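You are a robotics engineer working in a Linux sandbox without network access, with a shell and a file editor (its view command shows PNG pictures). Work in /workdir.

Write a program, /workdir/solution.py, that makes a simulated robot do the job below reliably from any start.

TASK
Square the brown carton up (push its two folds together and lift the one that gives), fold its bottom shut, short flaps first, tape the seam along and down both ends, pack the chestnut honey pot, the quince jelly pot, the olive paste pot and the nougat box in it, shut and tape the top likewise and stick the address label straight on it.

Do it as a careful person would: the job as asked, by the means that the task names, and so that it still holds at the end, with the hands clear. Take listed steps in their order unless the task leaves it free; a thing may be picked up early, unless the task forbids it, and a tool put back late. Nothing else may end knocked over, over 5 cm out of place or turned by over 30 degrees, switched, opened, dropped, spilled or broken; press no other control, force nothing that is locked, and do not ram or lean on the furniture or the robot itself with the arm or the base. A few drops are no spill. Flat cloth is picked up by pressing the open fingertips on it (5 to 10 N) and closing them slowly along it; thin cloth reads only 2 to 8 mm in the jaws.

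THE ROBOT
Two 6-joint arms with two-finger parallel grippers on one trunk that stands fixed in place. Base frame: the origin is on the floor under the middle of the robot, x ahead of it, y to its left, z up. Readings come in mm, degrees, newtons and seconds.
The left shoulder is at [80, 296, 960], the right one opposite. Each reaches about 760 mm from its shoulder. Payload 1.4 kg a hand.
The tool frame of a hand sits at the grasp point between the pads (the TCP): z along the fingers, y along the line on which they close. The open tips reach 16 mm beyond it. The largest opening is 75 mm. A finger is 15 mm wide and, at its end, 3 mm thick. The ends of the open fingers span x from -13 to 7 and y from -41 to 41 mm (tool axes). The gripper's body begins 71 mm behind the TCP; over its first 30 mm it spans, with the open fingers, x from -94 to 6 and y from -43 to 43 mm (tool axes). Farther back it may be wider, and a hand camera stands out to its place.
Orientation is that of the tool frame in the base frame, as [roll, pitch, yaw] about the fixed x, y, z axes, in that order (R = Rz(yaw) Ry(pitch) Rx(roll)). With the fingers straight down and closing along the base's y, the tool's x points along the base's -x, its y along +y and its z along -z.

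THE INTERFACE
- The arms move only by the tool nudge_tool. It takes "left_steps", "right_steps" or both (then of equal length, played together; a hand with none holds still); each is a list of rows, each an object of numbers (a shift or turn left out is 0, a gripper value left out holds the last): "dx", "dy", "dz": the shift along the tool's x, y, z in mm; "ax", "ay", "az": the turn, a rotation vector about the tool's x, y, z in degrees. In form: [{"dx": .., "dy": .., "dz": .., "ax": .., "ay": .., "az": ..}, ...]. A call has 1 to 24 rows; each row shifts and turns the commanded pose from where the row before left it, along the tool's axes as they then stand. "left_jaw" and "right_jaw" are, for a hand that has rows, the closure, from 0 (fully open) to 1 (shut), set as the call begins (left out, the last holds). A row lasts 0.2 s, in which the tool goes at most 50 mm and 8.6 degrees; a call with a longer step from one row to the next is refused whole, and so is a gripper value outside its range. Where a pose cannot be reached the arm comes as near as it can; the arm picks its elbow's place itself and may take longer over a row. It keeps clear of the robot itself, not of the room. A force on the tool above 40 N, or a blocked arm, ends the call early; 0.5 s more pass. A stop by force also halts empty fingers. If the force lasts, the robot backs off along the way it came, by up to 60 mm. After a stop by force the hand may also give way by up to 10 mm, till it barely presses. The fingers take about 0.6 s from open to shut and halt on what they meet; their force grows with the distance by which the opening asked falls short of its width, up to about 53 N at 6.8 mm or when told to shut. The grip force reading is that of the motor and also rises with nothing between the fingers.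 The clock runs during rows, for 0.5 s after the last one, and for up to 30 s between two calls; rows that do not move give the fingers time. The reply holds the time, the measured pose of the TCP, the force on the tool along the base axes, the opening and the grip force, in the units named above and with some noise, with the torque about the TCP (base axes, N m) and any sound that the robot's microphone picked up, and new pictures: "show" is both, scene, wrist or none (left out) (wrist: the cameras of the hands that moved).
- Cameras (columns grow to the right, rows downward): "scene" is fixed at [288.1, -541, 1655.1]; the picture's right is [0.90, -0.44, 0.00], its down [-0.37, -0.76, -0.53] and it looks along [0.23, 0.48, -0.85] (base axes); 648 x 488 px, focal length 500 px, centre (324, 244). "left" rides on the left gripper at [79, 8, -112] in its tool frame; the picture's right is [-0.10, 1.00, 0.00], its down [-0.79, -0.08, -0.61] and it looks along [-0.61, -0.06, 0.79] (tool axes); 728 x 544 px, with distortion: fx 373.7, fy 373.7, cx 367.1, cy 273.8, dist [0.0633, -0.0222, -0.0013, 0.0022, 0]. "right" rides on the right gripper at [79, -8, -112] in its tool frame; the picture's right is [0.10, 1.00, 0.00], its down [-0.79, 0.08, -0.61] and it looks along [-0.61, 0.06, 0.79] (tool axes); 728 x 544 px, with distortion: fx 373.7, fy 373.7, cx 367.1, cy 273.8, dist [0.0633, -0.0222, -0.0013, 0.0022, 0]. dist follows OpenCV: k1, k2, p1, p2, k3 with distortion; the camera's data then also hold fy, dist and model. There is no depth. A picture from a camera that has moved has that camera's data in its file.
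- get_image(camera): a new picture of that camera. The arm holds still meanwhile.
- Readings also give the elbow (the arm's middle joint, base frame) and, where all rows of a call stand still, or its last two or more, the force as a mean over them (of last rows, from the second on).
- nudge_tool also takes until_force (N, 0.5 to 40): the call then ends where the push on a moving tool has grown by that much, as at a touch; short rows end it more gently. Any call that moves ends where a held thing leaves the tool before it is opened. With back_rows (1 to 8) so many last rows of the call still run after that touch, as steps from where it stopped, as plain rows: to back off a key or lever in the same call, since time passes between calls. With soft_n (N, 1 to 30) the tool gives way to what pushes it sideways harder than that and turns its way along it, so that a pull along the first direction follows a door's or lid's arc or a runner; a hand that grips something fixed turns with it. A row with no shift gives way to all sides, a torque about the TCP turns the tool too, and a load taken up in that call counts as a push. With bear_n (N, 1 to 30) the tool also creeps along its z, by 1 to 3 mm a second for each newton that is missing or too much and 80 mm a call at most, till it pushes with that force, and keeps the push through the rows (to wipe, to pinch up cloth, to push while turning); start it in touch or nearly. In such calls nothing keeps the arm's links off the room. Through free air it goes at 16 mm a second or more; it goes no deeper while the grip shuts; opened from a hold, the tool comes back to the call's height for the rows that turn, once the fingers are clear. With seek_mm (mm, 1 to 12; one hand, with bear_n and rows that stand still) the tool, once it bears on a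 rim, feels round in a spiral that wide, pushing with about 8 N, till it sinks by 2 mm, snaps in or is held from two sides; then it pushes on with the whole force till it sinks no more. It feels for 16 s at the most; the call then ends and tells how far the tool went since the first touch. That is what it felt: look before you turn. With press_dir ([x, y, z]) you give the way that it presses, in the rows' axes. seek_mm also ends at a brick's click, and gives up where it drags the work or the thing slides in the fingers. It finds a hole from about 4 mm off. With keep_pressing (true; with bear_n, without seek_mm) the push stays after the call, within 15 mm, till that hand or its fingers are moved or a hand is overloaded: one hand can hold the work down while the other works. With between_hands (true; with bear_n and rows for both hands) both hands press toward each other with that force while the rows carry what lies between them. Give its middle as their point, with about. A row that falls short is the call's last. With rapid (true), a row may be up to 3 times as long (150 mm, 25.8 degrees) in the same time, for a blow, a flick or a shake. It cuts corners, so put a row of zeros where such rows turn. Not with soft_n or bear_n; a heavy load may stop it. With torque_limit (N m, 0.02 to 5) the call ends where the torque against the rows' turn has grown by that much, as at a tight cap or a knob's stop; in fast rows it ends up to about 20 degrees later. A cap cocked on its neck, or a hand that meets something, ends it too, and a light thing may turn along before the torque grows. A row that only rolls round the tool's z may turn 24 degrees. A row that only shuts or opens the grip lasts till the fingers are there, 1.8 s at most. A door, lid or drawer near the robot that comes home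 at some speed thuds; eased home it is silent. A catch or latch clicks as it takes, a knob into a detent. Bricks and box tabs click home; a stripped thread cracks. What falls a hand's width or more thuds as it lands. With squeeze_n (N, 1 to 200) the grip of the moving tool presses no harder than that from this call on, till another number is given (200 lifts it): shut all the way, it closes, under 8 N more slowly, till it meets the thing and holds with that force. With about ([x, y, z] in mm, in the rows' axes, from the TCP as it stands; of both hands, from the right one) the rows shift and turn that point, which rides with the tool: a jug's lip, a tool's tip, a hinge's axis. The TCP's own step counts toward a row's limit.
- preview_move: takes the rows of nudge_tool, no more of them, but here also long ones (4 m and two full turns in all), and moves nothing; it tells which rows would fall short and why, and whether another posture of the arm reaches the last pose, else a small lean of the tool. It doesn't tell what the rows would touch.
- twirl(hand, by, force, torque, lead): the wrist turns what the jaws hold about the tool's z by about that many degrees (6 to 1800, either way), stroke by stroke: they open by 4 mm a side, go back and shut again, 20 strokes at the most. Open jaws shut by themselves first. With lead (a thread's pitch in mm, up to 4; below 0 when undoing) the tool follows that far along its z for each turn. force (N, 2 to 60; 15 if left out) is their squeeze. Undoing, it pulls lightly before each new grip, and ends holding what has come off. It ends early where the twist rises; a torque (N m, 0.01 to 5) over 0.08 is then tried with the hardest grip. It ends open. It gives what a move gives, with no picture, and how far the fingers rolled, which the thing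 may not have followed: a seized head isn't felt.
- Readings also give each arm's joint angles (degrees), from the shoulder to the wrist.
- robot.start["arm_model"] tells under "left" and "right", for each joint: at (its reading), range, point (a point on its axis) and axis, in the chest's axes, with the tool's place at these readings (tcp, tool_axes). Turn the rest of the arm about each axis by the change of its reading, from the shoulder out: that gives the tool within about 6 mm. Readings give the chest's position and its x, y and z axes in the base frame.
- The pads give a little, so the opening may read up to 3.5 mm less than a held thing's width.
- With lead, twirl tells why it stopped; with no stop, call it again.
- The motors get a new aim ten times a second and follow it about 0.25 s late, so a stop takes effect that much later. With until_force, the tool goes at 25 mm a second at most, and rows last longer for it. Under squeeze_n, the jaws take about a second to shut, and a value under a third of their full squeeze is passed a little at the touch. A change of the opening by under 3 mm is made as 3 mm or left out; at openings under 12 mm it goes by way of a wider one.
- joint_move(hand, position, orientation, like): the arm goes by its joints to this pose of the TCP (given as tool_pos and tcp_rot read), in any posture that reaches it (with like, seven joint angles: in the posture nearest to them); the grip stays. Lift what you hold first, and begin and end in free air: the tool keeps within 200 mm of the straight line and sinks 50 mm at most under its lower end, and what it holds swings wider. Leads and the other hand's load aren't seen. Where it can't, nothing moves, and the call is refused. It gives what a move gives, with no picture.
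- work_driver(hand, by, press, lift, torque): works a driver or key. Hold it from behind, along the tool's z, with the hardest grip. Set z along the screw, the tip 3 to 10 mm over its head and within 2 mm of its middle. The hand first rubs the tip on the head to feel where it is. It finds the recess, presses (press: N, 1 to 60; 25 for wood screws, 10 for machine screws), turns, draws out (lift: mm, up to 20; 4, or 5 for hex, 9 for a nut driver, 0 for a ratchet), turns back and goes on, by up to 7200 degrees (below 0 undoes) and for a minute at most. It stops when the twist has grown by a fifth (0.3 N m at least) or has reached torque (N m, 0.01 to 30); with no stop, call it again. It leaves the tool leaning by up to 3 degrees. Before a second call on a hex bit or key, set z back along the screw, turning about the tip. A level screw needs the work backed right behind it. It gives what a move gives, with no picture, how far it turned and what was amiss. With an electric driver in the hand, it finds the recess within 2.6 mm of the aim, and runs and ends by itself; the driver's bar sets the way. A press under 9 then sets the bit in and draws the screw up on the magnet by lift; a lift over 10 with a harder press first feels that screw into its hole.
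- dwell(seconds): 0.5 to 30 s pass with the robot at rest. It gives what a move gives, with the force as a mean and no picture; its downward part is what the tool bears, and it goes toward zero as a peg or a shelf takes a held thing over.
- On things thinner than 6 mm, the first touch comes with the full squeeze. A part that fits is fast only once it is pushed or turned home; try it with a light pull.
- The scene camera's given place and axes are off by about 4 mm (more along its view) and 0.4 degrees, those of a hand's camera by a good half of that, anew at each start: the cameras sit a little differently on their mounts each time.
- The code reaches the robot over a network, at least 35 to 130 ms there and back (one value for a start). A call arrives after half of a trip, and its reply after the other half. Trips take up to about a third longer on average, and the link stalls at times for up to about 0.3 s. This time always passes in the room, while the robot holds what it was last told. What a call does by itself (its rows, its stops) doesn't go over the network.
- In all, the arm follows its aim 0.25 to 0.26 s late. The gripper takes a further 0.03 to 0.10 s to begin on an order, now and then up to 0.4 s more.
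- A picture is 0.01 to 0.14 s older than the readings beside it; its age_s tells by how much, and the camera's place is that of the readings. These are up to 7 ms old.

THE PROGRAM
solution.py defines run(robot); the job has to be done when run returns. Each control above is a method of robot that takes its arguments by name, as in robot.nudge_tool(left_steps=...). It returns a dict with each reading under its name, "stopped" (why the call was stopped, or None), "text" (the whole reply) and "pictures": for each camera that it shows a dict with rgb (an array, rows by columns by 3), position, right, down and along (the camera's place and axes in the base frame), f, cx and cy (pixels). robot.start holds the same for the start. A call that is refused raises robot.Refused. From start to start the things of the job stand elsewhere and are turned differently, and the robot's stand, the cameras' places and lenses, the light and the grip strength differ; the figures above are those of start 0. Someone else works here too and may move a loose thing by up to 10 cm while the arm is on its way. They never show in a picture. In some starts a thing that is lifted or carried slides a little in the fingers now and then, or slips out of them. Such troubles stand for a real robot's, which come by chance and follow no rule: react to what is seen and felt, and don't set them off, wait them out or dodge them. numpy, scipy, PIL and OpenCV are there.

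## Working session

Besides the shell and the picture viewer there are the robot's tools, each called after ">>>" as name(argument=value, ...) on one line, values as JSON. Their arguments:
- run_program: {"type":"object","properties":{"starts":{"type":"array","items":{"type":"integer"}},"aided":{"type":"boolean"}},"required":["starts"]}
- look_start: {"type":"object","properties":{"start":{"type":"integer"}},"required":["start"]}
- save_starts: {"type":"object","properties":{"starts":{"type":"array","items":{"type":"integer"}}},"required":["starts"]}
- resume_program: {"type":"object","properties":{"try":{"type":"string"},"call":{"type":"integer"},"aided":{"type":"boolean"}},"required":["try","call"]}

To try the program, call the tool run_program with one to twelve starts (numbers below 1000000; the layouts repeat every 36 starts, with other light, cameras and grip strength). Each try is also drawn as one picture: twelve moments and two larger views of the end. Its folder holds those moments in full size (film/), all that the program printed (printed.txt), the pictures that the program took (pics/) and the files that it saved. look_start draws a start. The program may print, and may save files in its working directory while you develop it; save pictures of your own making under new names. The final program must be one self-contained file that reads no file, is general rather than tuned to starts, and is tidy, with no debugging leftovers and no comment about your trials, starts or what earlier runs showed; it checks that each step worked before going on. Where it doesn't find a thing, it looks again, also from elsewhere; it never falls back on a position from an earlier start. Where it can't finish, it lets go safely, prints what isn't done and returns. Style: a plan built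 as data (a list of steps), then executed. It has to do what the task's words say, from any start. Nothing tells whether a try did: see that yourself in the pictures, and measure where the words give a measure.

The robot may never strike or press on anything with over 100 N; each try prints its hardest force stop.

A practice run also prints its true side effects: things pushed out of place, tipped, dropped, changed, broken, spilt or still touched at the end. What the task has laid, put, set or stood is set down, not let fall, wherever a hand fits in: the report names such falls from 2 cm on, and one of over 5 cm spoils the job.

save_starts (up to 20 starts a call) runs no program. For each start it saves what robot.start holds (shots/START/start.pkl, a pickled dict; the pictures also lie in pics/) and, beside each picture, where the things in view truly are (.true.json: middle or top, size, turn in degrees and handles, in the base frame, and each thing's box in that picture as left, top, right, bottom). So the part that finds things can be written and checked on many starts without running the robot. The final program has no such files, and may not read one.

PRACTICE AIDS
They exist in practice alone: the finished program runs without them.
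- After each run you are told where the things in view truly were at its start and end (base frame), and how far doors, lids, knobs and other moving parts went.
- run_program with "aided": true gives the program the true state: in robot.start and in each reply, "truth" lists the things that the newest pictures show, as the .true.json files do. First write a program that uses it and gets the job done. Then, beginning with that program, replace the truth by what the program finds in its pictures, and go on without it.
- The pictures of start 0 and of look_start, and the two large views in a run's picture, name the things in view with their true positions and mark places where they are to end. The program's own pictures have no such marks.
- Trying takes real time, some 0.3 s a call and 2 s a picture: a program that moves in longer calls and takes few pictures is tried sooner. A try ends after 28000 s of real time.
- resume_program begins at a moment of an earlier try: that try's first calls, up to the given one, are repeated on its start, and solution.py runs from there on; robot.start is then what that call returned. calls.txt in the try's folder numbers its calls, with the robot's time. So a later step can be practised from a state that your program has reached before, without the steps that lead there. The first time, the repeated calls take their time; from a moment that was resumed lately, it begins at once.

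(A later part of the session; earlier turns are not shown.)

```bash
cd /workdir; cat src/b_vision.py src/d_carton.py src/d_things.py
```

```text
# ---------------------------------------------------------------- pictures

TABLE_TINT = vec(-0.23, -0.25)


def ramp(values, zero, one):
    return np.clip((values - zero) / (one - zero), 0, 1)


def log_colours(rgb):
    """Per pixel: log(red / green), log(blue / green), log(green)."""
    level = np.log(cv2.GaussianBlur(rgb.astype(np.float32), (0, 0), 0.8) + 4)
    return np.dstack([level[..., 0] - level[..., 1], level[..., 2] - level[..., 1], level[..., 1]])


def colour_cast(rgb):
    """A camera's colour cast and brightness, taken from the green table."""
    colours = log_colours(rgb)
    green = (colours[..., 0] < -0.05) & (colours[..., 1] < -0.1) & (colours[..., 2] > 3.8)
    if green.mean() < 0.01:
        return vec(0, 0, 4.8)
    return np.median(colours[green], 0) - np.r_[TABLE_TINT, 0]


COLOURS = {
    'table': lambda r, b, v: ramp(r, -0.04, -0.14) * ramp(b, 0, -0.1) * ramp(v, -1.3, -0.9),
    'card': lambda r, b, v: (np.minimum(ramp(r, -0.2, 0.17), ramp(b, -0.1, -0.32)) * ramp(r, 0.5, 0.36)
                             * ramp(b, -0.85, -0.62) * ramp(v, -2.0, -1.3)),
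    'red': lambda r, b, v: ramp(r, 0.1, 0.8) * ramp(b, -0.9, -0.55),
    'tape': lambda r, b, v: ramp(b, -0.45, -0.95) * ramp(r, 0.0, 0.25),
    'yellow': lambda r, b, v: np.minimum(ramp(r, -0.2, 0.1), ramp(b, -0.3, -0.55)),
    'white': lambda r, b, v: ramp(np.hypot(r, b), 0.3, 0.1) * ramp(v, -0.1, 0.4),
    'blue': lambda r, b, v: ramp(b - r, 0.15, 0.6),
    'dark': lambda r, b, v: ramp(v, -0.35, -0.8) * ramp(b, -0.25, -0.05) * ramp(b - r, 0.6, 0.4),
}


def camera_frame(picture):
    axes_given = np.array([picture['right'], picture['down'], picture['along']], float).T
    return pose(picture['position'], Rotation.from_matrix(axes_given).as_matrix())


def own_hand_parts(width):
    """Convex parts of the gripper in the tool frame."""
    fingers = [[(x, s * (width / 2 + y), z) for x, y, z in
                [(-13, 0, 14), (7, 0, 14), (-13, 4, 14), (7, 4, 14), (5, 0, -68), (5, 28, -68), (5, 28, -55),
                 (-92, 0, -68), (-92, 28, -68), (-92, 0, -55), (-92, 28, -55)]] for s in (-1, 1)]
    return [np.array(finger, float) for finger in fingers] + [block((-94, 8), (-46, 46), (-112, -61)).corners()]


class View:
    """A picture free of distortion, with the camera's frame and the pixels that tell nothing."""

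    def __init__(self, camera, picture, cast):
        self.camera, self.read = camera, camera_frame(picture)
        self.frame, self.q = self.read, None
        self.focal, self.centre = vec(picture['f'], picture.get('fy', picture['f'])), vec(picture['cx'], picture['cy'])
        self.rgb = np.ascontiguousarray(picture['rgb'])
        self.hidden = np.zeros(self.rgb.shape[:2], np.uint8)
        if 'dist' in picture:
            lens = np.array([[self.focal[0], 0, self.centre[0]], [0, self.focal[1], self.centre[1]], [0, 0, 1]])
            self.rgb = cv2.undistort(self.rgb, lens, np.array(picture['dist'], float))
            inside = cv2.undistort(255 - self.hidden, lens, np.array(picture['dist'], float))
            self.hidden = cv2.dilate((inside < 250).astype(np.uint8), np.ones((5, 5)))
        self.colours = log_colours(self.rgb) - cast.astype(np.float32)
        self.likeness = {}

    def like(self, colour):
        if colour not in self.likeness:
            self.likeness[colour] = COLOURS[colour](*np.moveaxis(self.colours, 2, 0)).astype(np.float32)
        return self.likeness[colour]

    def local(self, points, frame=None):
        frame = self.frame if frame is None else frame
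        return (np.asarray(points, float) - frame[:3, 3]) @ frame[:3, :3]

    def project(self, points, frame=None):
        local = self.local(points, frame)
        return local[..., :2] / np.maximum(local[..., 2:], 8) * self.focal + self.centre

    def ray(self, pixels):
        flat = (np.asarray(pixels, float) - self.centre) / self.focal
        return unit(np.concatenate([flat, np.ones(flat.shape[:-1] + (1,))], -1) @ self.frame[:3, :3].T)

    def on_level(self, pixels, z):
        ray = self.ray(pixels)
        return self.frame[:3, 3] + ray * (z - self.frame[2, 3]) / ray[..., 2:]

    def outline(self, parts, frame=None, grow=0):
        mask = np.zeros_like(self.hidden)
        for part in parts:
            if self.local(part, frame)[:, 2].max() > 8:
                hull = cv2.convexHull(np.clip(self.project(part, frame) * 8, -2e5, 2e5).astype(np.int32))
                cv2.fillConvexPoly(mask, hull, 1, shift=3)
        return cv2.dilate(mask, np.ones((2 * grow + 1,) * 2)) if grow else mask

    def hide_balls(self, middles, radii):
        for pixel, depth, radius in zip(self.project(middles), self.local(middles)[:, 2], radii):
            if depth > radius + 20 and np.abs(pixel).max() < 3000:
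                cv2.circle(self.hidden, tuple(int(p) for p in pixel), int((radius + 5) * self.focal[0] / depth), 1, -1)

    def at(self, image, pixels, outside=0.0, order=1):
        return map_coordinates(image, [pixels[..., 1], pixels[..., 0]], order=order, cval=outside)

    def sees(self, points):
        return (self.at(self.hidden, self.project(points), 1, 0) == 0) & (self.local(points)[..., 2] > 20)

    def sample(self, colour, points):
        """How much of the colour shows at these points; 0 where they can't be seen."""
        return self.at(self.like(colour), self.project(points)) * self.sees(points)


def rim_samples(view, frame, parts, hidden, gap):
    """Points along the outline of convex parts: (corner, corner, share), their pixels and outward normals."""
    corners, pairs, first = view.project(np.vstack(parts), frame), [], 0
    ahead = view.local(np.vstack(parts), frame)[:, 2] > 15
    for part in parts:
        hull = first + cv2.convexHull(corners[first:first + len(part)].astype(np.float32), returnPoints=False).ravel()
        if ahead[hull].all() and len(hull) > 2:
            pairs += list(zip(hull, np.roll(hull, -1)))
        first += len(part)
    pairs = np.array(pairs, int).reshape(-1, 2)
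    counts = np.clip(norm(corners[pairs[:, 1]] - corners[pairs[:, 0]]) / gap + 0.7, 0, 40).astype(int)
    a, b = np.repeat(pairs, counts, 0).T
    share = np.concatenate([(np.arange(n) + 0.5) / n for n in counts if n] or [[]])[:, None]
    points = np.vstack(parts)
    pixels = view.project(points[a] * (1 - share) + points[b] * share, frame)
    along = unit(corners[b] - corners[a])
    normals = np.c_[along[:, 1], -along[:, 0]]
    covered = view.outline(parts, frame)
    free = view.at(hidden, pixels, 1, 0) == 0
    for out in (1.6, 5):
        free &= view.at(covered, pixels + out * normals, 1, 0) == 0
    return a[free], b[free], share[free], pixels[free], normals[free]


def find_steps(view, image, hidden, pixels, normals, reach, width=3):
    """Where the image drops most along each normal: distance in pixels, and size of the drop."""
    steps = np.arange(-reach - width, reach + width + 1)
    lines = pixels[:, None] + steps[None, :, None] * normals[:, None]
    values, blind = view.at(image, lines), view.at(hidden, lines, 1, 0)
    count = 2 * reach + 1
    drop = sum(values[:, width - k:][:, :count] - values[:, width + k:][:, :count] for k in range(1, width + 1)) / width
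    drop[(blind[:, :count] + blind[:, 2 * width:]) > 0] = 0
    best = np.clip((drop * (1 - 0.3 * (steps[width:-width] / reach) ** 2)).argmax(1), 1, count - 2)
    before, peak, after = (drop[np.arange(len(best)), best + k] for k in (-1, 0, 1))
    return best - reach + np.clip(0.5 * (before - after) / np.minimum(before - 2 * peak + after, -1e-6), -1, 1), peak


class Fit:
    """Fits the outlines of a model to pictures.

    shape(values) gives {colour: convex parts}. Each camera may also lie a little off its frame. With
    sway, the cameras' frames depend on further unknowns: sway(view, extra) gives the frame.
    """

    def __init__(self, shape, guess, spread, views, reach=24, screens=(), sway=None, extra_spread=(), gap=12):
        self.shape, self.views, self.gap = shape, views, gap
        self.sway = sway or (lambda view, extra: view.frame)
        self.own, self.shared = len(guess), len(guess) + len(extra_spread)
        slack = [vec(.8, .8, .8, .12, .12, .12) if sway else vec(2.5, 2.5, 2.5, .5, .5, .5) for _ in views]
        self.prior = np.r_[guess, np.zeros(len(extra_spread) + 6 * len(views))]
        self.spread = np.concatenate([spread, extra_spread] + slack)
        self.all = self.prior.copy()
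        self.hidden = [view.hidden | view.outline(screens, grow=2) for view in views]
        for radius in [r for r in (48, 36, 24, 24, 16, 16, 10, 10, 6, 4, 4) if r <= reach]:
            self.improve(radius)
        self.values, self.extra = self.all[:self.own], self.all[self.own:self.shared]

    def frame(self, index, values=None):
        values = self.all if values is None else values
        return nudged(self.sway(self.views[index], values[self.own:self.shared]), values[self.shared + 6 * index:][:6])

    def improve(self, radius):
        tiny, unit_steps = 1e-3, np.eye(len(self.all))
        shapes = [self.shape(self.all[:self.own] + tiny * step[:self.own]) for step in unit_steps[:self.own]]
        shape, slopes, misses, looked = self.shape(self.all[:self.own]), [], [], 0
        for index, view in enumerate(self.views):
            frame = self.frame(index)
            others = [*range(self.own, self.shared), *range(self.shared + 6 * index, self.shared + 6 * index + 6)]
            frames = [self.frame(index, self.all + tiny * unit_steps[k]) for k in others]
            for colour, parts in shape.items():
                a, b, share, pixels, normals = rim_samples(view, frame, parts, self.hidden[index], self.gap)
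                miss, drop = find_steps(view, view.like(colour), self.hidden[index], pixels, normals, radius)
                good, looked = drop > 0.3, looked + len(a)

                def across(model, camera):
                    points = np.vstack(model[colour])
                    moved = view.project(points[a] * (1 - share) + points[b] * share, camera) - pixels
                    return (moved * normals).sum(1)[good] / tiny
                slope = np.zeros((good.sum(), len(self.all)))
                slope[:, :self.own] = np.transpose([across(model, frame) for model in shapes])
                slope[:, others] = np.transpose([across(shape, camera) for camera in frames])
                slopes.append(slope)
                misses.append(miss[good])
        slope, miss, scale = np.vstack(slopes), np.concatenate(misses), max(radius / 4, 0.9)
        change, stiffness = np.zeros(len(self.all)), self.spread ** -2.0
        for soften in (3, 1.5, 1, 1):
            weight = 1 / (1 + ((miss - slope @ change) / (scale * soften)) ** 2) / (2 * scale) ** 2
            system = slope.T @ (slope * weight[:, None]) + np.diag(stiffness)
            change = np.linalg.solve(system, slope.T @ (weight * miss) + stiffness * (self.prior - self.all))
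        self.all = self.all + change
        self.matched = int((np.abs(miss - slope @ change) < 2).sum())
        self.quality = self.matched / max(looked, 1)
        self.system, self.doubt = system, np.sqrt(np.diag(np.linalg.inv(system)))[:self.own]


def table_moves(about, reach, step, turns=(0,)):
    """Ways in which a thing may have been shifted on the table and turned about a point; and how far."""
    steps = np.arange(-int(reach / step), int(reach / step) + 1) * step
    x, y, yaw = np.reshape(np.meshgrid(steps, steps, turns), (3, -1))
    return pose(about + np.c_[x, y, 0 * x], spin(2, yaw)) @ pose(-about), np.hypot(x, y) + 2 * np.abs(yaw)


def match(views, marks, frames):
    """For each frame of a thing, how well its marks (colour, points, weight) show: 1 at best."""
    score = np.zeros(len(frames))
    for colour, points, weight in marks:
        points = np.asarray(points, float) @ np.swapaxes(frames[:, :3, :3], 1, 2) + frames[:, None, :3, 3]
        shown, seen = 0.0, 0.0
        for view in views:
            pixels = np.rint(view.project(points)).astype(int)
            column, row = (np.clip(pixels[..., k], 0, size - 1) for k, size in enumerate(view.hidden.shape[::-1]))
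            sees = (view.hidden[row, column] == 0) & (column == pixels[..., 0]) & (row == pixels[..., 1])
            shown, seen = shown + (view.like(colour)[row, column] * sees).mean(1), seen + sees.mean(1)
        score += weight * (shown + 0.1) / (seen + 0.2)
    return score


# ---------------------------------------------------------------- the carton

LENGTH, WIDTH, CARD, FLAP = 220.0, 160.0, 3.5, 81.0
HINGE = (50.5, 47.0, 50.5, 47.0)
FRONT, LEFT_END, BACK, RIGHT_END = range(4)
BOTTOM, TOP = 0, 1
FLAT = 2.0


class Carton:
    """Own axes: x to its left end, y from front wall to back wall, z to its top, from the tube's middle.

    spot: x, y and yaw on the table. Lying on its front wall, its top points the way of the yaw, and from
    there it is tipped about its long axis: by 90 it stands on its head, by 270 upright. opened is the
    angle between front wall and left end. flaps[BOTTOM or TOP][wall] is 90 when shut.
    """

    def __init__(self, spot, opened=FLAT, tipped=0.0, flaps=np.zeros((2, 4)), lift=0.0):
        self.spot, self.opened, self.tipped, self.lift = np.array(spot, float), opened, tipped, lift
        self.flaps = np.array(flaps, float)
        end = HINGE[FRONT] + (FLAP if sin(tipped) > 0 else CARD / 2)
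        height = abs(cos(tipped)) * (CARD + sin(opened) * WIDTH / 2) + abs(sin(tipped)) * end
        self.frame = (flat_pose(*spot, TABLE + height + lift) @ pose(rotation=spin(1, tipped) @ axes(X, Y))
                      @ pose(-cos(opened) * WIDTH / 2 * X))
        self.ahead, self.left = spin(2, spot[2]).T[:2]

    def changed(self, **changes):
        return Carton(**{key: getattr(self, key) for key in ('spot', 'opened', 'tipped', 'flaps', 'lift')} | changes)

    def moved(self, move):
        return self.changed(spot=np.r_[place(move, np.r_[self.spot[:2], 0])[:2], self.spot[2] + yaw_of(move[:3, 0])])

    def placed(self, middle, wall, direction):
        """The carton with its middle at a place, and a wall facing a direction."""
        here = self.frame[:3, 3] * (1, 1, 0)
        return self.moved(flat_pose(*middle, yaw_of(direction) - yaw_of(self.outward(wall)), 0) @ pose(-here))

    def opened_to(self, angle, keep):
        """The carton at another angle, with one wall left where it is."""
        was, spot = self.boxes()[keep].frame, self.spot.copy()
        spot[2] += wrap(yaw_of(was[:3, 0]) - yaw_of(self.changed(opened=angle).boxes()[keep].frame[:3, 0]))
        spot[:2] += (was - self.changed(opened=angle, spot=spot).boxes()[keep].frame)[:2, 3]
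        return self.changed(opened=angle, spot=spot)

    def folded(self, end, angles):
        """The carton with the flaps of some walls at other angles."""
        flaps = self.flaps.copy()
        flaps[end, list(angles)] = list(angles.values())
        return self.changed(flaps=flaps)

    def on_flap(self, end, wall, out, along=0.0):
        """A point on a flap's outer face, so far out from its hinge and along it from the middle; and the normal."""
        frame, outer = self.flap(end, wall).frame, -1 if end == TOP else 1
        return place(frame, [along, outer * CARD / 2, out - FLAP / 2]), outer * frame[:3, 1]

    def outward(self, wall):
        folds = self.folds()
        return self.frame[:3, :3] @ unit(np.cross(folds[(wall + 1) % 4] - folds[wall], Z))

    def wall_toward(self, direction):
        return max(range(4), key=lambda wall: self.outward(wall) @ direction)

    def folds(self):
        side = vec(-cos(self.opened), sin(self.opened), 0) * WIDTH
        front = np.array([-X, X]) * LENGTH / 2
        return np.vstack([front, front[::-1] + side]) - side / 2

    def boxes(self):
        """Four walls, four bottom flaps, four top flaps."""
        folds, walls, flaps = self.folds(), [], ([], [])
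        for k in range(4):
            a, b = folds[k], folds[(k + 1) % 4]
            along = unit(b - a)
            out = np.cross(along, Z)
            middle = (a + b) / 2 + out * CARD / 2
            walls.append(Box(self.frame @ pose(middle, axes(Z, along)), (norm(b - a), CARD, 2 * HINGE[k])))
            for end, up in ((BOTTOM, -Z), (TOP, Z)):
                reach = up * cos(self.flaps[end, k]) - out * sin(self.flaps[end, k])
                frame = pose(middle + up * HINGE[k] + reach * FLAP / 2, axes(reach, along))
                flaps[end].append(Box(self.frame @ frame, (norm(b - a) - 6, CARD, FLAP)))
        return walls + flaps[BOTTOM] + flaps[TOP]

    def balls(self, frame):
        """Balls along the tube's edges and across its walls, in the axes of a frame."""
        folds = self.folds()
        ring = np.vstack([np.linspace(a, b, 4, endpoint=False) for a, b in zip(folds, np.roll(folds, -1, 0))])
        ends = HINGE[FRONT] - 6 + FLAP * cos(self.flaps.min(1))
        middles = np.vstack([ring + z * Z for z in np.linspace(-ends[BOTTOM], ends[TOP], 5)])
        return np.c_[place(inverse(frame) @ self.frame, middles), np.full(len(middles), 14)]

    def rim(self):
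        """Points a little inside the edges of walls and flaps."""
        return np.vstack([place(box.frame, [(x, 0, z) for x in (-1, 0, 1) for z in (-1, 1)] * (box.half - 4))
                          for box in self.boxes()])

    def flap(self, end, wall):
        return self.boxes()[4 + 4 * end + wall]

    def parts(self):
        return [box.corners() for box in self.boxes()]


def table_map(views, colour, z, cell=6.0):
    """A plan of the table: above 0 where the colour shows at height z, below 0 where bare table does."""
    xs, ys = np.arange(100, 900, cell), np.arange(-800, 550, cell)
    grid = np.stack([*np.meshgrid(xs, ys, indexing='ij'), np.full((len(xs), len(ys)), z)], -1)
    score = sum(view.sample(colour, grid) - view.sample('table', grid) for view in views)
    return grid, (score / np.maximum(sum(view.sees(grid).astype(int) for view in views), 1)).astype(np.float32)


def best_rectangle(grid, score, size, rim, yaws):
    """x, y, yaw and score of the rectangle that is fullest inside and emptiest around."""
    cell = grid[1, 0, 0] - grid[0, 0, 0]
    steps = np.arange(-(count := int((norm(size) / 2 + rim) / cell) + 1), count + 1) * cell
    offsets, best = np.stack(np.meshgrid(steps, steps, indexing='ij'), -1), (0, 0, 0, -np.inf)
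    for yaw in yaws:
        out = (np.abs(offsets @ spin(2, yaw)[:2, :2]) - np.asarray(size) / 2).max(-1)
        inside, around = out < 0, (out > 0) & (out < rim)
        fits = cv2.filter2D(score, -1, (inside / inside.sum() - 0.6 * around / around.sum()).astype(np.float32),
                            borderType=cv2.BORDER_CONSTANT)
        where = np.unravel_index(fits.argmax(), fits.shape)
        if fits[where] > best[3]:
            best = (*grid[where][:2], yaw, fits[where])
    return best


def flat_shape(values):
    return {'card': Carton(values).parts()}


def spot_flat_carton(views):
    """A first guess at where the flat carton lies; None if it does not show."""
    x, y, yaw, score = best_rectangle(*table_map(views, 'card', TABLE + 9), (262, 380), 30, range(-90, 90, 3))
    return vec(x - 80 * sin(yaw), y + 80 * cos(yaw), yaw) if score > 0.5 else None


def right_way_round(spot, views):
    """The flat carton's outline is the same both ways round; the slots between its flaps are not."""
    frame, darkness = flat_pose(*spot, TABLE + 11), []
    for slot in (-50, -110):
        points = place(frame, [[[s * x, slot + y, 0] for s in (-1, 1) for x in range(62, 124, 6)]
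                               for y in range(-16, 17, 2)])
        depth = 0.0
        for view in views:
            seen = view.sees(points).all(0)
            if seen.sum() > 3:
                level = view.at(view.colours[..., 2], view.project(points))[:, seen].mean(1)
                depth += (np.median(level) - level.min()) * seen.sum()
        darkness.append(depth)
    if darkness[0] >= darkness[1]:
        return spot
    return np.r_[place(frame, [0, -160, 0])[:2], wrap(spot[2] + 180)]


# ---------------------------------------------------------------- the tape gun

# Own axes: from the roller's middle, x from the handle to the roller, z up as it lies on the table.
ROLLER, GUN_HEIGHT = 12.0, 29.0
HANDLE = block((-294, -166), (22, 42), (-16, 16))


def gun_shape(frame):
    return {'tape': [place(frame, drum(-104.5, 59, 54, (-24, 24)))],
            'red': [place(frame, drum(-104.5, 59, 37, (24, 25))), HANDLE.moved(frame).corners()]}


def gun_boxes(frame):
    roll = [Box(frame @ flat_pose(-104.5, 59, yaw, 0), (104, 60, 58)) for yaw in (0, 60, 120)]
    return roll + [HANDLE.moved(frame), block((-100, 12), (-12, 28), (-29, 25), frame),
                   block((-177, -100), (5, 45), (-29, -25), frame)]


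def gun_balls(frame):
    balls = ([(x, y, z, 28) for x, y, z in drum(-104.5, 59, 28, [0], 6)] + [(x, 32, 0, 17) for x in range(-280, -160, 28)]
             + [(x, y, z, 14) for x, y in ((0, 0), (-22, 14), (-50, 12)) for z in (-14, 14)])
    return np.c_[place(frame, np.array(balls)[:, :3]), np.array(balls)[:, 3]]


def gun_grasp(lean, roll=180.0, along=-190.0):
    """The tool frame on the handle, in the gun's axes."""
    return pose((along, 32, 0), spin(1, -lean) @ DOWN @ spin(2, roll))


def gun_at(point, way, lean):
    """The gun with its roller at a point, set to roll along a level way, its handle leaning ahead from upright."""
    return pose(point, axes(np.cross(Z, way), -Z) @ spin(2, lean))


def spot_gun(views):
    """The frame of the gun that lies on the table; None if it does not show."""
    hub = pose((-104.5, 59, 0))
    frames = table_moves(vec(450, -300, TABLE), 450, 8)[0] @ flat_pose(450, -300, 0, TABLE + GUN_HEIGHT)
    score = match(views, [('red', drum(0, 0, 25, [25], 8), 0.5), ('tape', drum(0, 0, 46, [24], 12), 0.5)], frames)
    frames = frames[score.argmax()] @ pose(rotation=spin(2, np.arange(0.0, 360, 3))) @ inverse(hub)
    turned_score = match(views, [('red', [(x, 32, 16) for x in range(-285, -170, 12)], 1)], frames)
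    if min(score.max(), turned_score.max()) < 0.55:
        return None
    guess = frames[turned_score.argmax()]
    fit = Fit(lambda v: gun_shape(flat_pose(*v, guess[2, 3])), [*guess[:2, 3], yaw_of(guess[:3, 0])], (12, 12, 4), views, 16)
    return flat_pose(*fit.values, guess[2, 3]) if fit.quality > 0.4 else None


# ---------------------------------------------------------------- the goods

HONEY, QUINCE, OLIVE, NOUGAT = GOODS = ('chestnut honey pot', 'quince jelly pot', 'olive paste pot', 'nougat box')
SLOTS = {HONEY: (-79, 16), QUINCE: (-32, -16), OLIVE: (15, 16), NOUGAT: (76, -21)}


def good_at(name, x, y, yaw=0.0, floor=TABLE):
    kind, size = (Box, (60, 40, 70)) if name == NOUGAT else (Drum, (52, 52, 66))
    return kind(flat_pose(x, y, yaw, floor + size[2] / 2), size)
```

```bash
cd /workdir; cat dev/dv.py dev/dry.py dev/build.py dev/layouts.py; for r in 052 054 063 069; do echo "=== $r"; cat runs/${r}_start5/solution.py; done
```

```text
"""development harness: checkpoints, logging"""
import sys, pickle, os, time, traceback, gzip
sys.path.insert(0,'/workdir/dev')
from main import *
import main
np.set_printoptions(precision=1,suppress=True,linewidth=220)
class Proxy:
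    def __init__(s,r,n=0): s._r=r; s.n=n; s.start=r.start; s.Refused=r.Refused; s.truth={}; s.t=0; s.fresh={}
    def __getattr__(s,k):
        f=getattr(s._r,k)
        def g(**kw):
            r=f(**kw); s.n+=1; s.t=r.get('t',s.t)
            if r.get('truth'): s.fresh={t['name']:t for t in r['truth']}; s.truth.update(s.fresh)
            if r.get('stopped'): print(f'  STOP#{s.n}',r['stopped'][:110])
            for l in r.get('text','').split('\n'):
                if not l.startswith(('left_','right_','t:','chest','left joints','right joints','stopped','taken','force stops','stops so')) and l.strip() and 'stops so far' not in l: print(f'  #{s.n}',l[:150])
            return r
        return g
def state(job,tag='',cams=('scene',),gun=False,names=()):
    rb=job.rig.robot; T={}; vs=[]
    for c in cams: vs.append(job.rig.picture(c)); T.update(rb.fresh)
    o=f'{tag} #{rb.n} |'
    for n,t in sorted(T.items(),key=lambda k:(k[0].split()[-2:],k[0])):
        if n=='brown carton': o+=f" C{[int(v) for v in t['centre']]} y{t['yaw']:.0f} t{t['tilt']}"
        elif 'flap' in n or 'wall' in n:
            if n.endswith(('right wall','back wall')) and 'brown carton left wall' in T: continue
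            o+=' '+''.join(w[0] for w in n.split()[2:]).replace('bf','B').replace('tf','T')+f"{t['now']:.0f}"
        elif ('gun' in n and gun) or ('tape' in n and 'gun' not in n) or any(k in n for k in names): o+=f" {n[:10]}{t.get('centre')} y{t.get('yaw')} t{t.get('tilt')}"
    print(o); return vs
def rep(job,h,tag=''):
    a=job.rig[h]; e=change_between(a.tool,a.goal)
    print(f'{tag} {h[0]} p{a.tool[:3,3]} lag{e[:3]} {e[3:]} F{a.force} w{a.width} q{a.q.round().astype(int)}')
def save(job,name):
    rb=job.rig.robot; job.rig.robot=None; keep={k:job.__dict__.pop(k) for k in ('views','fit') if k in job.__dict__}
    pickle.dump((job,rb.n,rb.truth),open(f'ck_{name}.pkl','wb')); job.rig.robot=rb; job.__dict__.update(keep); print(f'== {name} call {rb.n} t{rb.t}')
def restore(robot,run,name):
    job,n,truth=pickle.load(open(f'/workdir/runs/{run}/ck_{name}.pkl','rb')); job.rig.robot=Proxy(robot,n); job.rig.robot.truth=truth
    for k,v in Job.__new__(Job).__dict__.items(): pass
    job.__dict__.setdefault('gun',None); c=job.carton
    if c is not None and 'tipped' not in c.__dict__: job.keep(Carton(np.r_[place(c.frame,c.folds()[:2].mean(0))[:2],yaw_of(c.frame[:3,2])],c.opened))
    return job
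def begin(robot):
    rb=Proxy(robot); rb.truth={t['name']:t for t in robot.start.get('truth',[])}; return Job(rb)
def dump(obj,name):
    for v in obj.get('views',[]): v.likeness={}; v.colours=v.colours.astype(np.float16)
    pickle.dump(obj,open(name,'wb'))
    for v in obj.get('views',[]): v.colours=v.colours.astype(np.float32)
def undump(name):
    obj=pickle.load(open(name,'rb'))
    for v in obj.get('views',[]): v.colours=v.colours.astype(np.float32)
    return obj
def draw(view,parts=(),frame=None,col=(255,0,255),im=None,wire=False):
    if im is None:
        im=view.rgb[:,:,::-1].copy(); cv2.drawContours(im,cv2.findContours(view.hidden,1,1)[0],-1,(255,255,0),1)
    if wire:
        for p in parts: cv2.polylines(im,[cv2.convexHull(np.clip(view.project(p,frame)*8,-2e5,2e5).astype(np.int32))],True,col,1,shift=3)
    elif len(parts): cv2.drawContours(im,cv2.findContours(view.outline(parts,frame),1,1)[0],-1,col,1)
    return im
def truth_things(job):
    T=job.rig.robot.truth; job.rig.things.pop('unknown',None)
    for n,t in T.items():
        if 'centre' in t and 'size' in t and 'carton' not in n and 'label' not in n.replace('label feeder','') and 'gun' not in n:
            job.rig.things[n]=[Box(flat_pose(*t['centre'][:2],t['yaw'],t['centre'][2]),t['size'])]
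    print(list(job.rig.things))
def tip_pose(point,rotation): return pose(point-rotation@TIP,rotation)
def pad_pose(point,rotation,width,side): return pose(point-rotation@vec(-1,side*width/2,15),rotation)
def check(job,h,T,skip=('table','carton','other'),w=None):
    q,room=job.rig[h].reach(T); c=job.rig.clearance(h,q,skip=skip,width=w); print(h,q.round(),round(float(room)),round(float(c))); return room>0 and c>-3
def tilts(rig,n,z,spread,x=None):
    zz=unit(unit(z)+rig.random.normal(0,1,(n,3))*rig.random.uniform(0,spread,(n,1)))
    R=axes(zz,rig.random.normal(0,1,(n,3)) if x is None else np.broadcast_to(x,(n,3))+rig.random.normal(0,spread,(n,3)))
    return R,np.degrees(np.arccos(np.clip(zz@unit(z),-1,1)))
def spot_of(job):
    x,y,yaw=job.carton.spot; F=flat_pose(x,y,yaw,0)
    return (lambda s,u,z: place(F,[u,110-s,z])),F[:3,0],F[:3,1]
def now(job,*names):
    T=job.rig.robot.truth; return [T.get('brown carton '+n,{}).get('now') for n in names]
def cs(job,tag=''):
    c=job.carton; print(f'{tag} fit {c.spot} o{c.opened:.0f} B{c.flaps[0].round().astype(int)} T{c.flaps[1].round().astype(int)} q{job.fit.quality:.2f}/{job.fit.matched}')
def sheet(job,views,name,parts=None,scale=.6,cols=3):
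    ims=[cv2.resize(draw(v,job.carton.parts() if parts is None else parts,wire=True),(int(728*scale),int(544*scale)),interpolation=cv2.INTER_AREA) for v in views]
    ims+=[ims[0]*0]*(-len(ims)%min(cols,len(ims))); cv2.imwrite(name,np.vstack([np.hstack(ims[i:i+cols]) for i in range(0,len(ims),cols)]))
def why(rig,hand,ways,cost=0,skip=(),width=None,work=None,margin=0,other=None):
    q,room=rig[hand].reach(ways); ok=np.where(room.min(1)>3)[0]; print(' WHY',hand,'reach',len(ok),'of',len(q),'per pt',(room>3).sum(0))
    if not len(ok): k=room.min(1).argmax(); print('  best room',room[k],q[k,room[k].argmin()]); return
    ok=ok[:1200]; g=np.concatenate([rig.clearance(hand,q[p],skip,width,work,other) for p in np.array_split(ok,len(ok)//40+1)]); print('  clear per pt',(g>0).sum(0))
    k=ok[g.min(1).argmax()]; m,r=rig[hand].balls(q[k],width); out=[]
    for n,bs in [('trunk',TRUNK),*rig.things.items(),('work',work or [])]:
        if n in skip: continue
        for i,b in enumerate(bs):
            d=b.distance(m)-r
            if n=='work': d[...,-20:]+=MAY_TOUCH
            j=np.unravel_index(d.argmin(),d.shape); out.append((round(float(d.min())),n,i,'pt',int(j[0]),'ball',int(j[1])))
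    o=rig[LEFT if hand==RIGHT else RIGHT].balls(other); d=(norm(m[...,:,None,:]-o[0][...,None,:,:])-o[1]-r[:,None]-8); j=np.unravel_index(d.argmin(),d.shape); out.append((round(float(d.min())),'other',[int(v) for v in j]))
    print('  gaps',g[g.min(1).argmax()],'z',ways[k,0,:3,2]*100,ways[k,-1,:3,2]*100,sorted(out,key=lambda v:v[0])[:3])
_choose=Rig.choose
def _c(s,*a,**k):
    try: return _choose(s,*a,**k)
    except Trouble:
        if VERBOSE[0]: why(s,*a,**k)
        raise
Rig.choose=_c; VERBOSE=[True]
def gun_truth(job):
    t=[t for n,t in job.rig.robot.truth.items() if 'gun' in n][0]; return flat_pose(*t['centre'][:2],t['yaw'],749)@pose((141,-50.5,0))
def tq(job,h): return np.array(job.rig.reply.get(h+'_ft_torque',[0,0,0]))*10
def others(job,skip=('carton','pot','nougat','feeder','leaflet')):
    for n,t in job.rig.robot.fresh.items():
        if not any(k in n for k in skip): print('   ',{k:v for k,v in t.items() if k not in('box',)})
def snap(job,name,target,direction,dist=260,hand=LEFT,**k):
    v=job.rig.look(hand,target,direction,dist,**k)
    if v is not None: cv2.imwrite(name,v.rgb[:,:,::-1])
    else: print('no view',name)
    return v
LOG=[]
_play=Rig.play
def _p(s,rows,*a,**k):
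    r=_play(s,rows,*a,**k)
    for h in rows: LOG.append(dict(hand=h,aim=s[h].aim,read=s[h].read,force=s[h].force,torque=np.array(s.reply.get(h+'_ft_torque',[0,0,0])),tag=TAG[0]))
    return r
Rig.play=_p; TAG=['']
def tube(job,tag=''):
    rb=job.rig.robot; job.rig.picture('scene'); T=rb.fresh
    ax=[t['axis'] for n,t in T.items() if n.endswith('wall')]
    print(tag,f'#{rb.n}','axis',ax[:1],{n.split()[2][0]:[int(v) for v in t['centre']] for n,t in T.items() if n.endswith('wall')},[int(v) for v in T.get('brown carton',{}).get('centre',[])])
def truth_goods(job):
    for n in GOODS:
        t=job.rig.robot.truth[n]; job.rig.things[n]=[good_at(n,t['centre'][0]-4,t['centre'][1]-2,t['yaw'])]
def goods(job,tag='',cams=('scene',)):
    T={}
    for c in cams: job.rig.picture(c); T.update(job.rig.robot.fresh)
    print(tag,*[f"{n[:3]}{[int(v) for v in t['centre']]} t{t['tilt']}" for n,t in T.items() if n in GOODS or n=='brown carton'])
"""dry run of solution.py with an ideal robot and blank pictures"""
import sys; sys.path.insert(0,'/workdir/dev'); sys.path.insert(0,'/workdir')
import os; os.makedirs('/tmp/dry',exist_ok=True); os.chdir('/tmp/dry')
import dv
from dv import *
class Fake:
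    Refused=KeyError; start={}
    def reply(s):
        r={'stopped':None,'text':'','t':0}
        for h in HANDS:
            r[h+'_tool_pos']=s.T[h][:3,3].tolist(); r[h+'_tcp_rot']=Rotation.from_matrix(s.T[h][:3,:3]).as_euler('xyz',degrees=True).tolist(); r[h+'_width']=s.w[h]; r[h+'_wrist_force']=[0,0,0]; r[h+'_gripper_force']=0
        return r
    def nudge_tool(s,**k):
        for h in HANDS:
            for r in k.get(h+'_steps',[]):
                d=vec(r['dx'],r['dy'],r['dz']); a=vec(r['ax'],r['ay'],r['az'])
                assert norm(d)<=50*(3 if k.get('rapid') else 1) and (norm(a)<=8.6*(3 if k.get('rapid') else 1) or norm(a[:2])<1e-3),r
                s.T[h]=s.T[h]@pose(d,turn(a))
            if h+'_jaw' in k: s.w[h]=75*(1-k[h+'_jaw']) if k[h+'_jaw']<1 or k.get('squeeze_n')!=200 else 21.8
        return s.reply()
    def dwell(s,**k): return s.reply()
    def get_image(s,camera):
        p=dict(pickle.load(open('/workdir/shots/5/start.pkl','rb'))['pictures'][camera])
        if camera in HANDS:
            F=s.T[camera]@s.job.rig[camera].given_mount; p.update(position=F[:3,3],right=F[:3,0],down=F[:3,1],along=F[:3,2]); p['rgb']=p['rgb']*0
        return {'pictures':{camera:p}}
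fake=Fake(); old=dv.restore
def restore(robot,run,name):
    job=old(robot,run,name); fake.T={h:job.rig[h].aim for h in HANDS}; fake.w={h:job.rig[h].width for h in HANDS}; fake.job=job; return job
dv.restore=restore; dv.state=lambda job,tag='',cams=('scene',),**k:[job.rig.picture(c) for c in cams]; dv.rep=dv.goods=dv.tube=lambda *a,**k:None
class F2:
    def __init__(s,shape,guess,*a,**k): s.values=np.array(guess,float); s.quality=1; s.matched=100; s.doubt=s.values*0
dv.Fit=main.Fit=F2
main.Rig.touch=lambda s,ways,far,**k:(s.move({h:shifted(s[h].goal,w*far/2) for h,w in ways.items()}),list(ways))[1]
main.match=dv.match=lambda views,marks,frames:np.ones(len(frames))
main.spot_gun=lambda views:fake.job.gun if fake.job.gun is not None else flat_pose(481,-507,15,749)@pose((141,-50.5,0))
main.GIVE*=0; main.STICK*=0
import solution; t=time.time(); solution.run(fake); print('DRY OK',round(time.time()-t,1))
import glob
def build(out='/workdir/dev/main.py'):
    open(out,'w').write(''.join(open(f).read() for f in sorted(glob.glob('/workdir/src/[a-z]_*.py'))))
if __name__=='__main__': build()
from dv import *
import json,glob
def layout(s):
    T={}
    for f in glob.glob(f'/workdir/shots/{s}/pics/*.true.json'):
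        for t in json.load(open(f))['things']: T[t['name']]=t
    return T
def carton_spot(T):
    if 'brown carton' in T: c=T['brown carton']; return vec(c['centre'][0],c['centre'][1],c['yaw']+90)
    for n,off in (('brown carton back wall',160),('brown carton right wall',190),('brown carton left wall',-30)):
        if n in T:
            w=T[n]; top=-np.array(w['axis']); yaw=yaw_of(top); return np.r_[np.array(w['centre'][:2])+off*vec(-sin(yaw),cos(yaw)),yaw]
if __name__=='__main__':
    ims=[];S=0.26
    for s in range(36):
        T=layout(s); im=np.full((int(720*S),int(1250*S),3),255,np.uint8)
        px=lambda p:np.stack([(480-np.asarray(p)[...,1])*S,(840-np.asarray(p)[...,0])*S],-1).astype(np.int32)
        def poly(c,col): cv2.fillConvexPoly(im,cv2.convexHull(px(c)),col)
        for x in (200,400,600): cv2.line(im,tuple(px([x,480]).tolist()),tuple(px([x,-800]).tolist()),(220,220,220))
        for y in (300,0,-300): cv2.line(im,tuple(px([0,y]).tolist()),tuple(px([900,y]).tolist()),(220,220,220))
        poly(TRUNK[0].corners(),(90,90,90))
        sp=carton_spot(T)
        if sp is not None:
            for p in Carton(sp).parts(): poly(p,(90,160,210))
        for n,t in T.items():
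            if 'size' in t and 'centre' in t and 'carton' not in n:
                col=(0,0,220) if 'gun' in n else (0,160,0) if 'pot' in n else (220,60,0) if 'noug' in n else (40,40,40) if 'feeder' in n else (200,200,200) if 'address' in n else (200,0,200)
                if 'pot' in n: cv2.circle(im,tuple(px(t['centre']).tolist()),int(26*S+.5),col,-1)
                else: poly(Box(flat_pose(*t['centre'][:2],t['yaw']),t['size']).corners(),col)
        cv2.putText(im,str(s),(3,15),0,.55,(0,0,0)); cv2.rectangle(im,(0,0),im.shape[1::-1],(0,0,0)); ims.append(im)
    cv2.imwrite('/workdir/v/a.png',np.vstack([np.hstack(ims[i:i+6]) for i in range(0,36,6)]))
=== 052
import sys; sys.path.insert(0,'/workdir/dev')
from dv import *
def run(robot):
    job=restore(robot,'049_start5','standing'); rig=job.rig; end=BOTTOM; SEAM=spin(2,122.)@X; FAR=np.cross(SEAM,Z)
    c=job.carton; L,R,N,F=(c.wall_toward(d) for d in (SEAM,-SEAM,-FAR,FAR)); A,B=F,N
    for wall in (L,R):
        c=job.carton; sq=c.opened_to(90+.5*(90-c.opened),(wall+2)%4); there=sq.folded(end,{wall:48}).changed(opened=90).placed((420,-120),L,SEAM)
        states=[c,c,sq]+[sq.folded(end,{wall:a}) for a in (12,24,36,48)]+[there,there.folded(end,{wall:27})]
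        job.bend(RIGHT,states,end,wall); state(job,'bent')
        if wall==L: job.let_go(RIGHT); job.find_carton([RIGHT],shear=4,flaps=3); cs(job)
    job.find_carton([LEFT],shear=3,flaps=3,reach=30); cs(job); save(job,'locked')
    states=job.folding(end,{L:100})
    wl=job.pick(LEFT,states,job.pushes(states,end,L,(68,58),(-45,45),FAR))
    job.follow({LEFT:wl},{LEFT:0},states[-1]); rep(job,LEFT); job.let_go(RIGHT)
    job.find_carton([RIGHT],shear=2,flaps=4,reach=30); cs(job); state(job); save(job,'shortL')
    c=job.carton; states=job.folding(end,{R:96})
    rig.things['sweep']=[c.folded(end,{A:a}).flap(end,A) for a in (20,40,60,80)]
    wr=job.pick(RIGHT,states,job.pushes(states,end,R,(71,72),(22,50),c.outward(B),75),75); del rig.things['sweep']
    job.follow({RIGHT:wr},{RIGHT:75},states[-1]); rep(job,LEFT); rep(job,RIGHT); state(job,'shorts')
    rig.move({LEFT:rig[LEFT].goal@pose(-40*Z)}); job.keep(job.carton.folded(end,{L:95})); state(job,'held'); save(job,'shorts')
    job.bend(LEFT,job.folding(end,{A:70})+[job.carton.folded(end,{A:42})],end,A,SEAM); rep(job,LEFT); state(job,'A')
    rig.move({RIGHT:rig[RIGHT].goal@pose(-40*Z)}); job.keep(job.carton.folded(end,{L:86,R:86})); rig.park(RIGHT); job.let_go(LEFT)
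    job.find_carton([LEFT],shear=2,flaps=4); cs(job); state(job,'A alone'); save(job,'longA')
    job.bend(LEFT,job.folding(end,{B:70})+[job.carton.folded(end,{B:42})],end,B,SEAM); rep(job,LEFT); job.let_go(LEFT)
    job.find_carton([LEFT],shear=2,flaps=4); cs(job); state(job,'roof'); save(job,'roof')
=== 054
import sys; sys.path.insert(0,'/workdir/dev')
from dv import *
def run(robot):
    job=restore(robot,'052_start5','roof'); rig=job.rig; end=BOTTOM; SEAM=spin(2,122.)@X; FAR=np.cross(SEAM,Z)
    c=job.carton; L,R,N,F=(c.wall_toward(d) for d in (SEAM,-SEAM,-FAR,FAR))
    job.keep(c.folded(end,{F:31,N:37}))
    rig.grip(LEFT,0); job.crease(end,F,N,SEAM); state(job,'creased'); rig.park(LEFT)
    job.find_carton([RIGHT],shear=1,flaps=4,reach=30); cs(job); save(job,'creased')
    job.take_gun(); state(job,gun=True); print(job.gun[:3,3],yaw_of(job.gun[:3,0])); sheet(job,job.views,'g.png',sum(gun_shape(job.gun).values(),[]))
    job.hold_shut(end,L); rep(job,LEFT); state(job,'shut'); save(job,'shut')
    c=job.carton; way=c.outward(L); edge=c.frame[:3,3]-way*113.5+Z*52.25; g=inverse(job.gun_in_hand)
    T=gun_at(edge-way*55-Z*45,way,-15.)@g; rig.travel(RIGHT,T,step=25,twist=6); rig.settle({RIGHT:T},rounds=4); rep(job,RIGHT)
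    job.weigh_up_gun(); print(job.fit.values,job.fit.quality,job.fit.matched,job.fit.doubt); G=rig[RIGHT].tool@job.gun_in_hand; print('gun mid',place(G,[-141,50.5,0])); sheet(job,job.views,'h.png',sum(gun_shape(G).values(),[]))
    state(job,gun=True); save(job,'ready')
=== 063
import sys; sys.path.insert(0,'/workdir/dev')
from dv import *
def run(robot):
    job=restore(robot,'054_start5','ready'); rig=job.rig; end=BOTTOM; SEAM=spin(2,122.)@X; FAR=np.cross(SEAM,Z)
    c=job.carton; L,R,N,F=(c.wall_toward(d) for d in (SEAM,-SEAM,-FAR,FAR))
    G=job.gun_in_hand; job.gun_in_hand=turned(G,-5.5*Y,place(G,[-141,50.5,0])); print(change_between(inverse(gun_grasp(15)),job.gun_in_hand))
    rig.shift(LEFT,-11*Z)
    way=c.outward(L); edge=c.frame[:3,3]-way*113.5+Z*52.25; g=inverse(job.gun_in_hand); side=np.cross(way,Z); B=np.array([way,side,Z])
    def go(s,h,lean,fs=0,fz=0,w=0,say=True):
        e=rig.glide(RIGHT,gun_at(edge+way*s+Z*h+side*w,way,float(lean))@g,job.gun_in_hand[:3,3],way*fs-Z*fz)
        if say: print((s,h),(-B@e[:3]).round().astype(int),'F',(B@rig[RIGHT].force).round().astype(int))
    rig.start_glide(RIGHT); go(-30,-58,-40,say=0); go(-25,-58,-40,say=0); go(-18,-58,-40,say=0); go(-12,-58,-40,2,say=0); go(-12,-57,-40,4,say=0)
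    for h in (-45,-33,-21,-9): go(-12,h,-40,4,say=0)
    state(job,'up',gun=True)
    go(-12,-4,-40,1); go(-14,14,-35,say=0); go(-2,16,-15,say=0); go(0,12,0,0,2); go(3,12,0,0,6)
    for s in (15,30,45,60,75,90,105): go(s,12,0,0,6,say=0)
    state(job,'top',gun=True); rig.picture(LEFT); save(job,'top')
    rig.move({LEFT:rig[LEFT].goal@pose(-60*Z)},step=8); rig.park(LEFT)
    for s,l in ((125,10),(145,20),(165,30),(185,40),(205,50),(220,60)): go(s,12,l,0,6,say=0)
    state(job,'edge',gun=True); save(job,'edge')
    at=lambda s,h,lean:gun_at(edge+way*s+Z*h,way,float(lean))@g
    def go(s,h,lean,fs=0,fz=0,say=True):
        e=rig.glide(RIGHT,at(s,h,lean),job.gun_in_hand[:3,3],way*fs-Z*fz)
        if say: print((s,h,lean),(-B@e[:3]).round().astype(int),'F',(B@rig[RIGHT].force).round().astype(int))
    path=np.array([at(220,12,60),at(245,12,70),at(239,-58,70),at(243,-58,35),at(275,-50,35)]); q,room=rig[RIGHT].reach(path); print(room,rig.clearance(RIGHT,q,skip=('carton',)))
    n=3000; Rr,ang=tilts(rig,n,-Z,.6); pts=edge+way*rig.random.uniform(110,190,(n,1))+side*rig.random.uniform(45,70,(n,1))
    W=np.stack([touching(pts+Z*h,Z,Rr) for h in (40,0,0,0,0)],1)
    rig.grip(LEFT,0); k=rig.choose(LEFT,W,.3*ang,('carton',),0,c.boxes(),25,other=q); print(rig.chosen,B@(pts[k]-edge),B@Rr[k][:,2]*100)
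    rig.travel(LEFT,W[k,0],margin=15); rig.start_glide(LEFT); rig.glide(LEFT,W[k,1],TIP); rig.glide(LEFT,W[k,1],TIP,-14*Z); rep(job,LEFT); save(job,'pinned')
    go(224,12,62,0,2); go(243,14,70,say=0); go(243,-2,70,say=0); go(239,-3,70,-2); go(239,-5,70,-4)
    for h in (-17,-30,-44,-58): go(239,h,70,-4)
    state(job,'down',gun=True); save(job,'down')
    for l in (55,45,35,28): go(239,-58,l,-3)
    go(270,-50,35); state(job,'off'); 
    rig.shift(LEFT,50*Z); rig.park(LEFT); rig.shift(RIGHT,90*Z)
    rig.travel(RIGHT,pose((430,-480,900))@pose(rotation=spin(2,35.))@pose((141,-50.5,0))@g,step=25,twist=6); state(job,'away')
    snap(job,'a.png',edge+way*220,-way-Z,260); save(job,'taped')
=== 069
import sys; sys.path.insert(0,'/workdir/dev')
from dv import *
def hook(job,k,off=None):
    if k=='lifted': print(k,job.rig[LEFT].force,job.rig[LEFT].width)
    if k=='down': print(off[LEFT],job.rig[LEFT].force,job.rig[LEFT].width,end=' '); goods(job,k,(LEFT,))
def run(robot):
    job=restore(robot,'067_start5','side'); rig=job.rig; SEAM=spin(2,122.)@X; FAR=np.cross(SEAM,Z); truth_goods(job)
    c=job.carton; L,R=c.wall_toward(SEAM),c.wall_toward(-SEAM)
    job.tip_over(c.changed(tipped=-90).placed((380,-55),L,SEAM),(-10,32),SEAM)
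    job.find_carton([RIGHT],shear=.3,flaps=3); cs(job); save(job,'upright')
    job.bend(job.folding(TOP,{L:-52,R:-52})+[job.carton.folded(TOP,{L:-28,R:-28})],TOP,{LEFT:L,RIGHT:R}); state(job)
    for h in HANDS: job.let_go(h)
    job.find_carton([RIGHT],shear=.3,flaps=4); cs(job); state(job); rig.park(RIGHT); save(job,'splayed'); main.HOOK=hook
    for n in GOODS: job.pack(n,SEAM)
    snap(job,'a.png',job.carton.frame[:3,3],-Z,330); goods(job,'end',(LEFT,)); save(job,'packed')
```

```bash
cd /workdir; cat runs/063_start5/printed.txt | head -80; grep -n "heard" runs/063_start5/*.txt | head -5; ls runs/063_start5; tail -5 runs/069_start5/calls.txt
```

```text
[ 1.3 -1.3  2.3  0.2 -0.6 -0.3]
  #336 heard: rip
  #337 heard: rip
  #339 heard: rip
up #340 | bB90 fB90 lB90 rB90 C[469, -75, 851] y124 t90 lw90 red tape g[543.0, -334.0, 972.0] y123.0 t90 lT9
(-12, -4) [-1 -1  2] F [-5  2 -5]
  #344 heard: rip
(0, 12) [14 -3  0] F [-1  2  2]
(3, 12) [ 8  1 -2] F [-1  0  7]
  #348 heard: rip
  #349 heard: rip
  #350 heard: rip
  #352 heard: rip
top #353 | bB90 fB90 lB90 rB90 C[469, -75, 851] y124 t90 lw90 red tape g[431.0, -170.0, 1057.0] y61.0 t91 bT-3 lT9
== top call 354 t565.4
  #357 heard: rip, rip
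  #359 heard: rip, rip
  #361 heard: rip
  #362 heard: rip
edge #363 | bB90 fB90 lB90 rB90 C[469, -74, 851] y125 t90 lw90 red tape g[287.0, 44.0, 1029.0] y-56.0 t90 bT-4 fT1
== edge call 363 t584.4
[22.7 16.8 17.1 35.5 32.1] [44.3 21.2 23.6 74.3 60.6]
[23.5 14.2 43.9] [182.6  60.3   0. ] [-56.5 -27.  -77.9]
 l p[415.3 -27.  910.8] lag[-14.6  32.6 -48.2] [13.7  1.2 -0.9] F[ 1.   0.  19.2] w0.0 q[ 27  29 101  24  60  98]
== pinned call 367 t595.9
(224, 12, 62) [ 17   6 -14] F [-3 -3 -4]
(239, -3, 70) [-1 -2 -2] F [ 5  0 -6]
  #372 heard: rip
(239, -5, 70) [-4 -1 -2] F [ 7  1 -4]
(239, -17, 70) [-4  0  2] F [ 5 -1 -2]
  #374 heard: rip
(239, -30, 70) [-4 -1  1] F [ 5 -1 -1]
  #375 heard: rip
(239, -44, 70) [-4 -1  0] F [ 5 -1 -1]
(239, -58, 70) [-4  0  0] F [ 5 -1 -2]
down #377 | bB90 fB90 lB90 rB90 C[469, -74, 851] y125 t90 lw90 red tape g[263.0, 75.0, 942.0] y-54.0 t91 bT-4 fT1
== down call 377 t606.4
(239, -58, 55) [-4  0 -2] F [ 8  1 -5]
(239, -58, 45) [-5 -3 -2] F [ 5  1 -6]
  #380 heard: snap
(239, -58, 35) [-3  1  3] F [ 7  0 -1]
(239, -58, 28) [2 5 5] F [9 2 1]
(270, -50, 35) [-10 -11  -7] F [-4 -2 -4]
off #383 | bB90 fB90 lB90 rB90 C[470, -74, 851] y125 t90 lw90 bT-4 fT2
away #390 | bB90 lB90 C[479, -38, 851] y139 t90 lw90 bT-4 lT9
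== taped call 392 t638.3
runs/063_start5/printed.txt:2:  #336 heard: rip
runs/063_start5/printed.txt:3:  #337 heard: rip
runs/063_start5/printed.txt:4:  #339 heard: rip
runs/063_start5/printed.txt:7:  #344 heard: rip
runs/063_start5/printed.txt:10:  #348 heard: rip
a.png
calls.txt
ck_down.pkl
ck_edge.pkl
ck_pinned.pkl
ck_taped.pkl
ck_top.pkl
film
film.png
pics
printed.txt
solution.py
543 914.2 s nudge_tool
544 918.4 s nudge_tool
545 922.7 s nudge_tool
546 922.8 s get_image
547 923.0 s get_image
```

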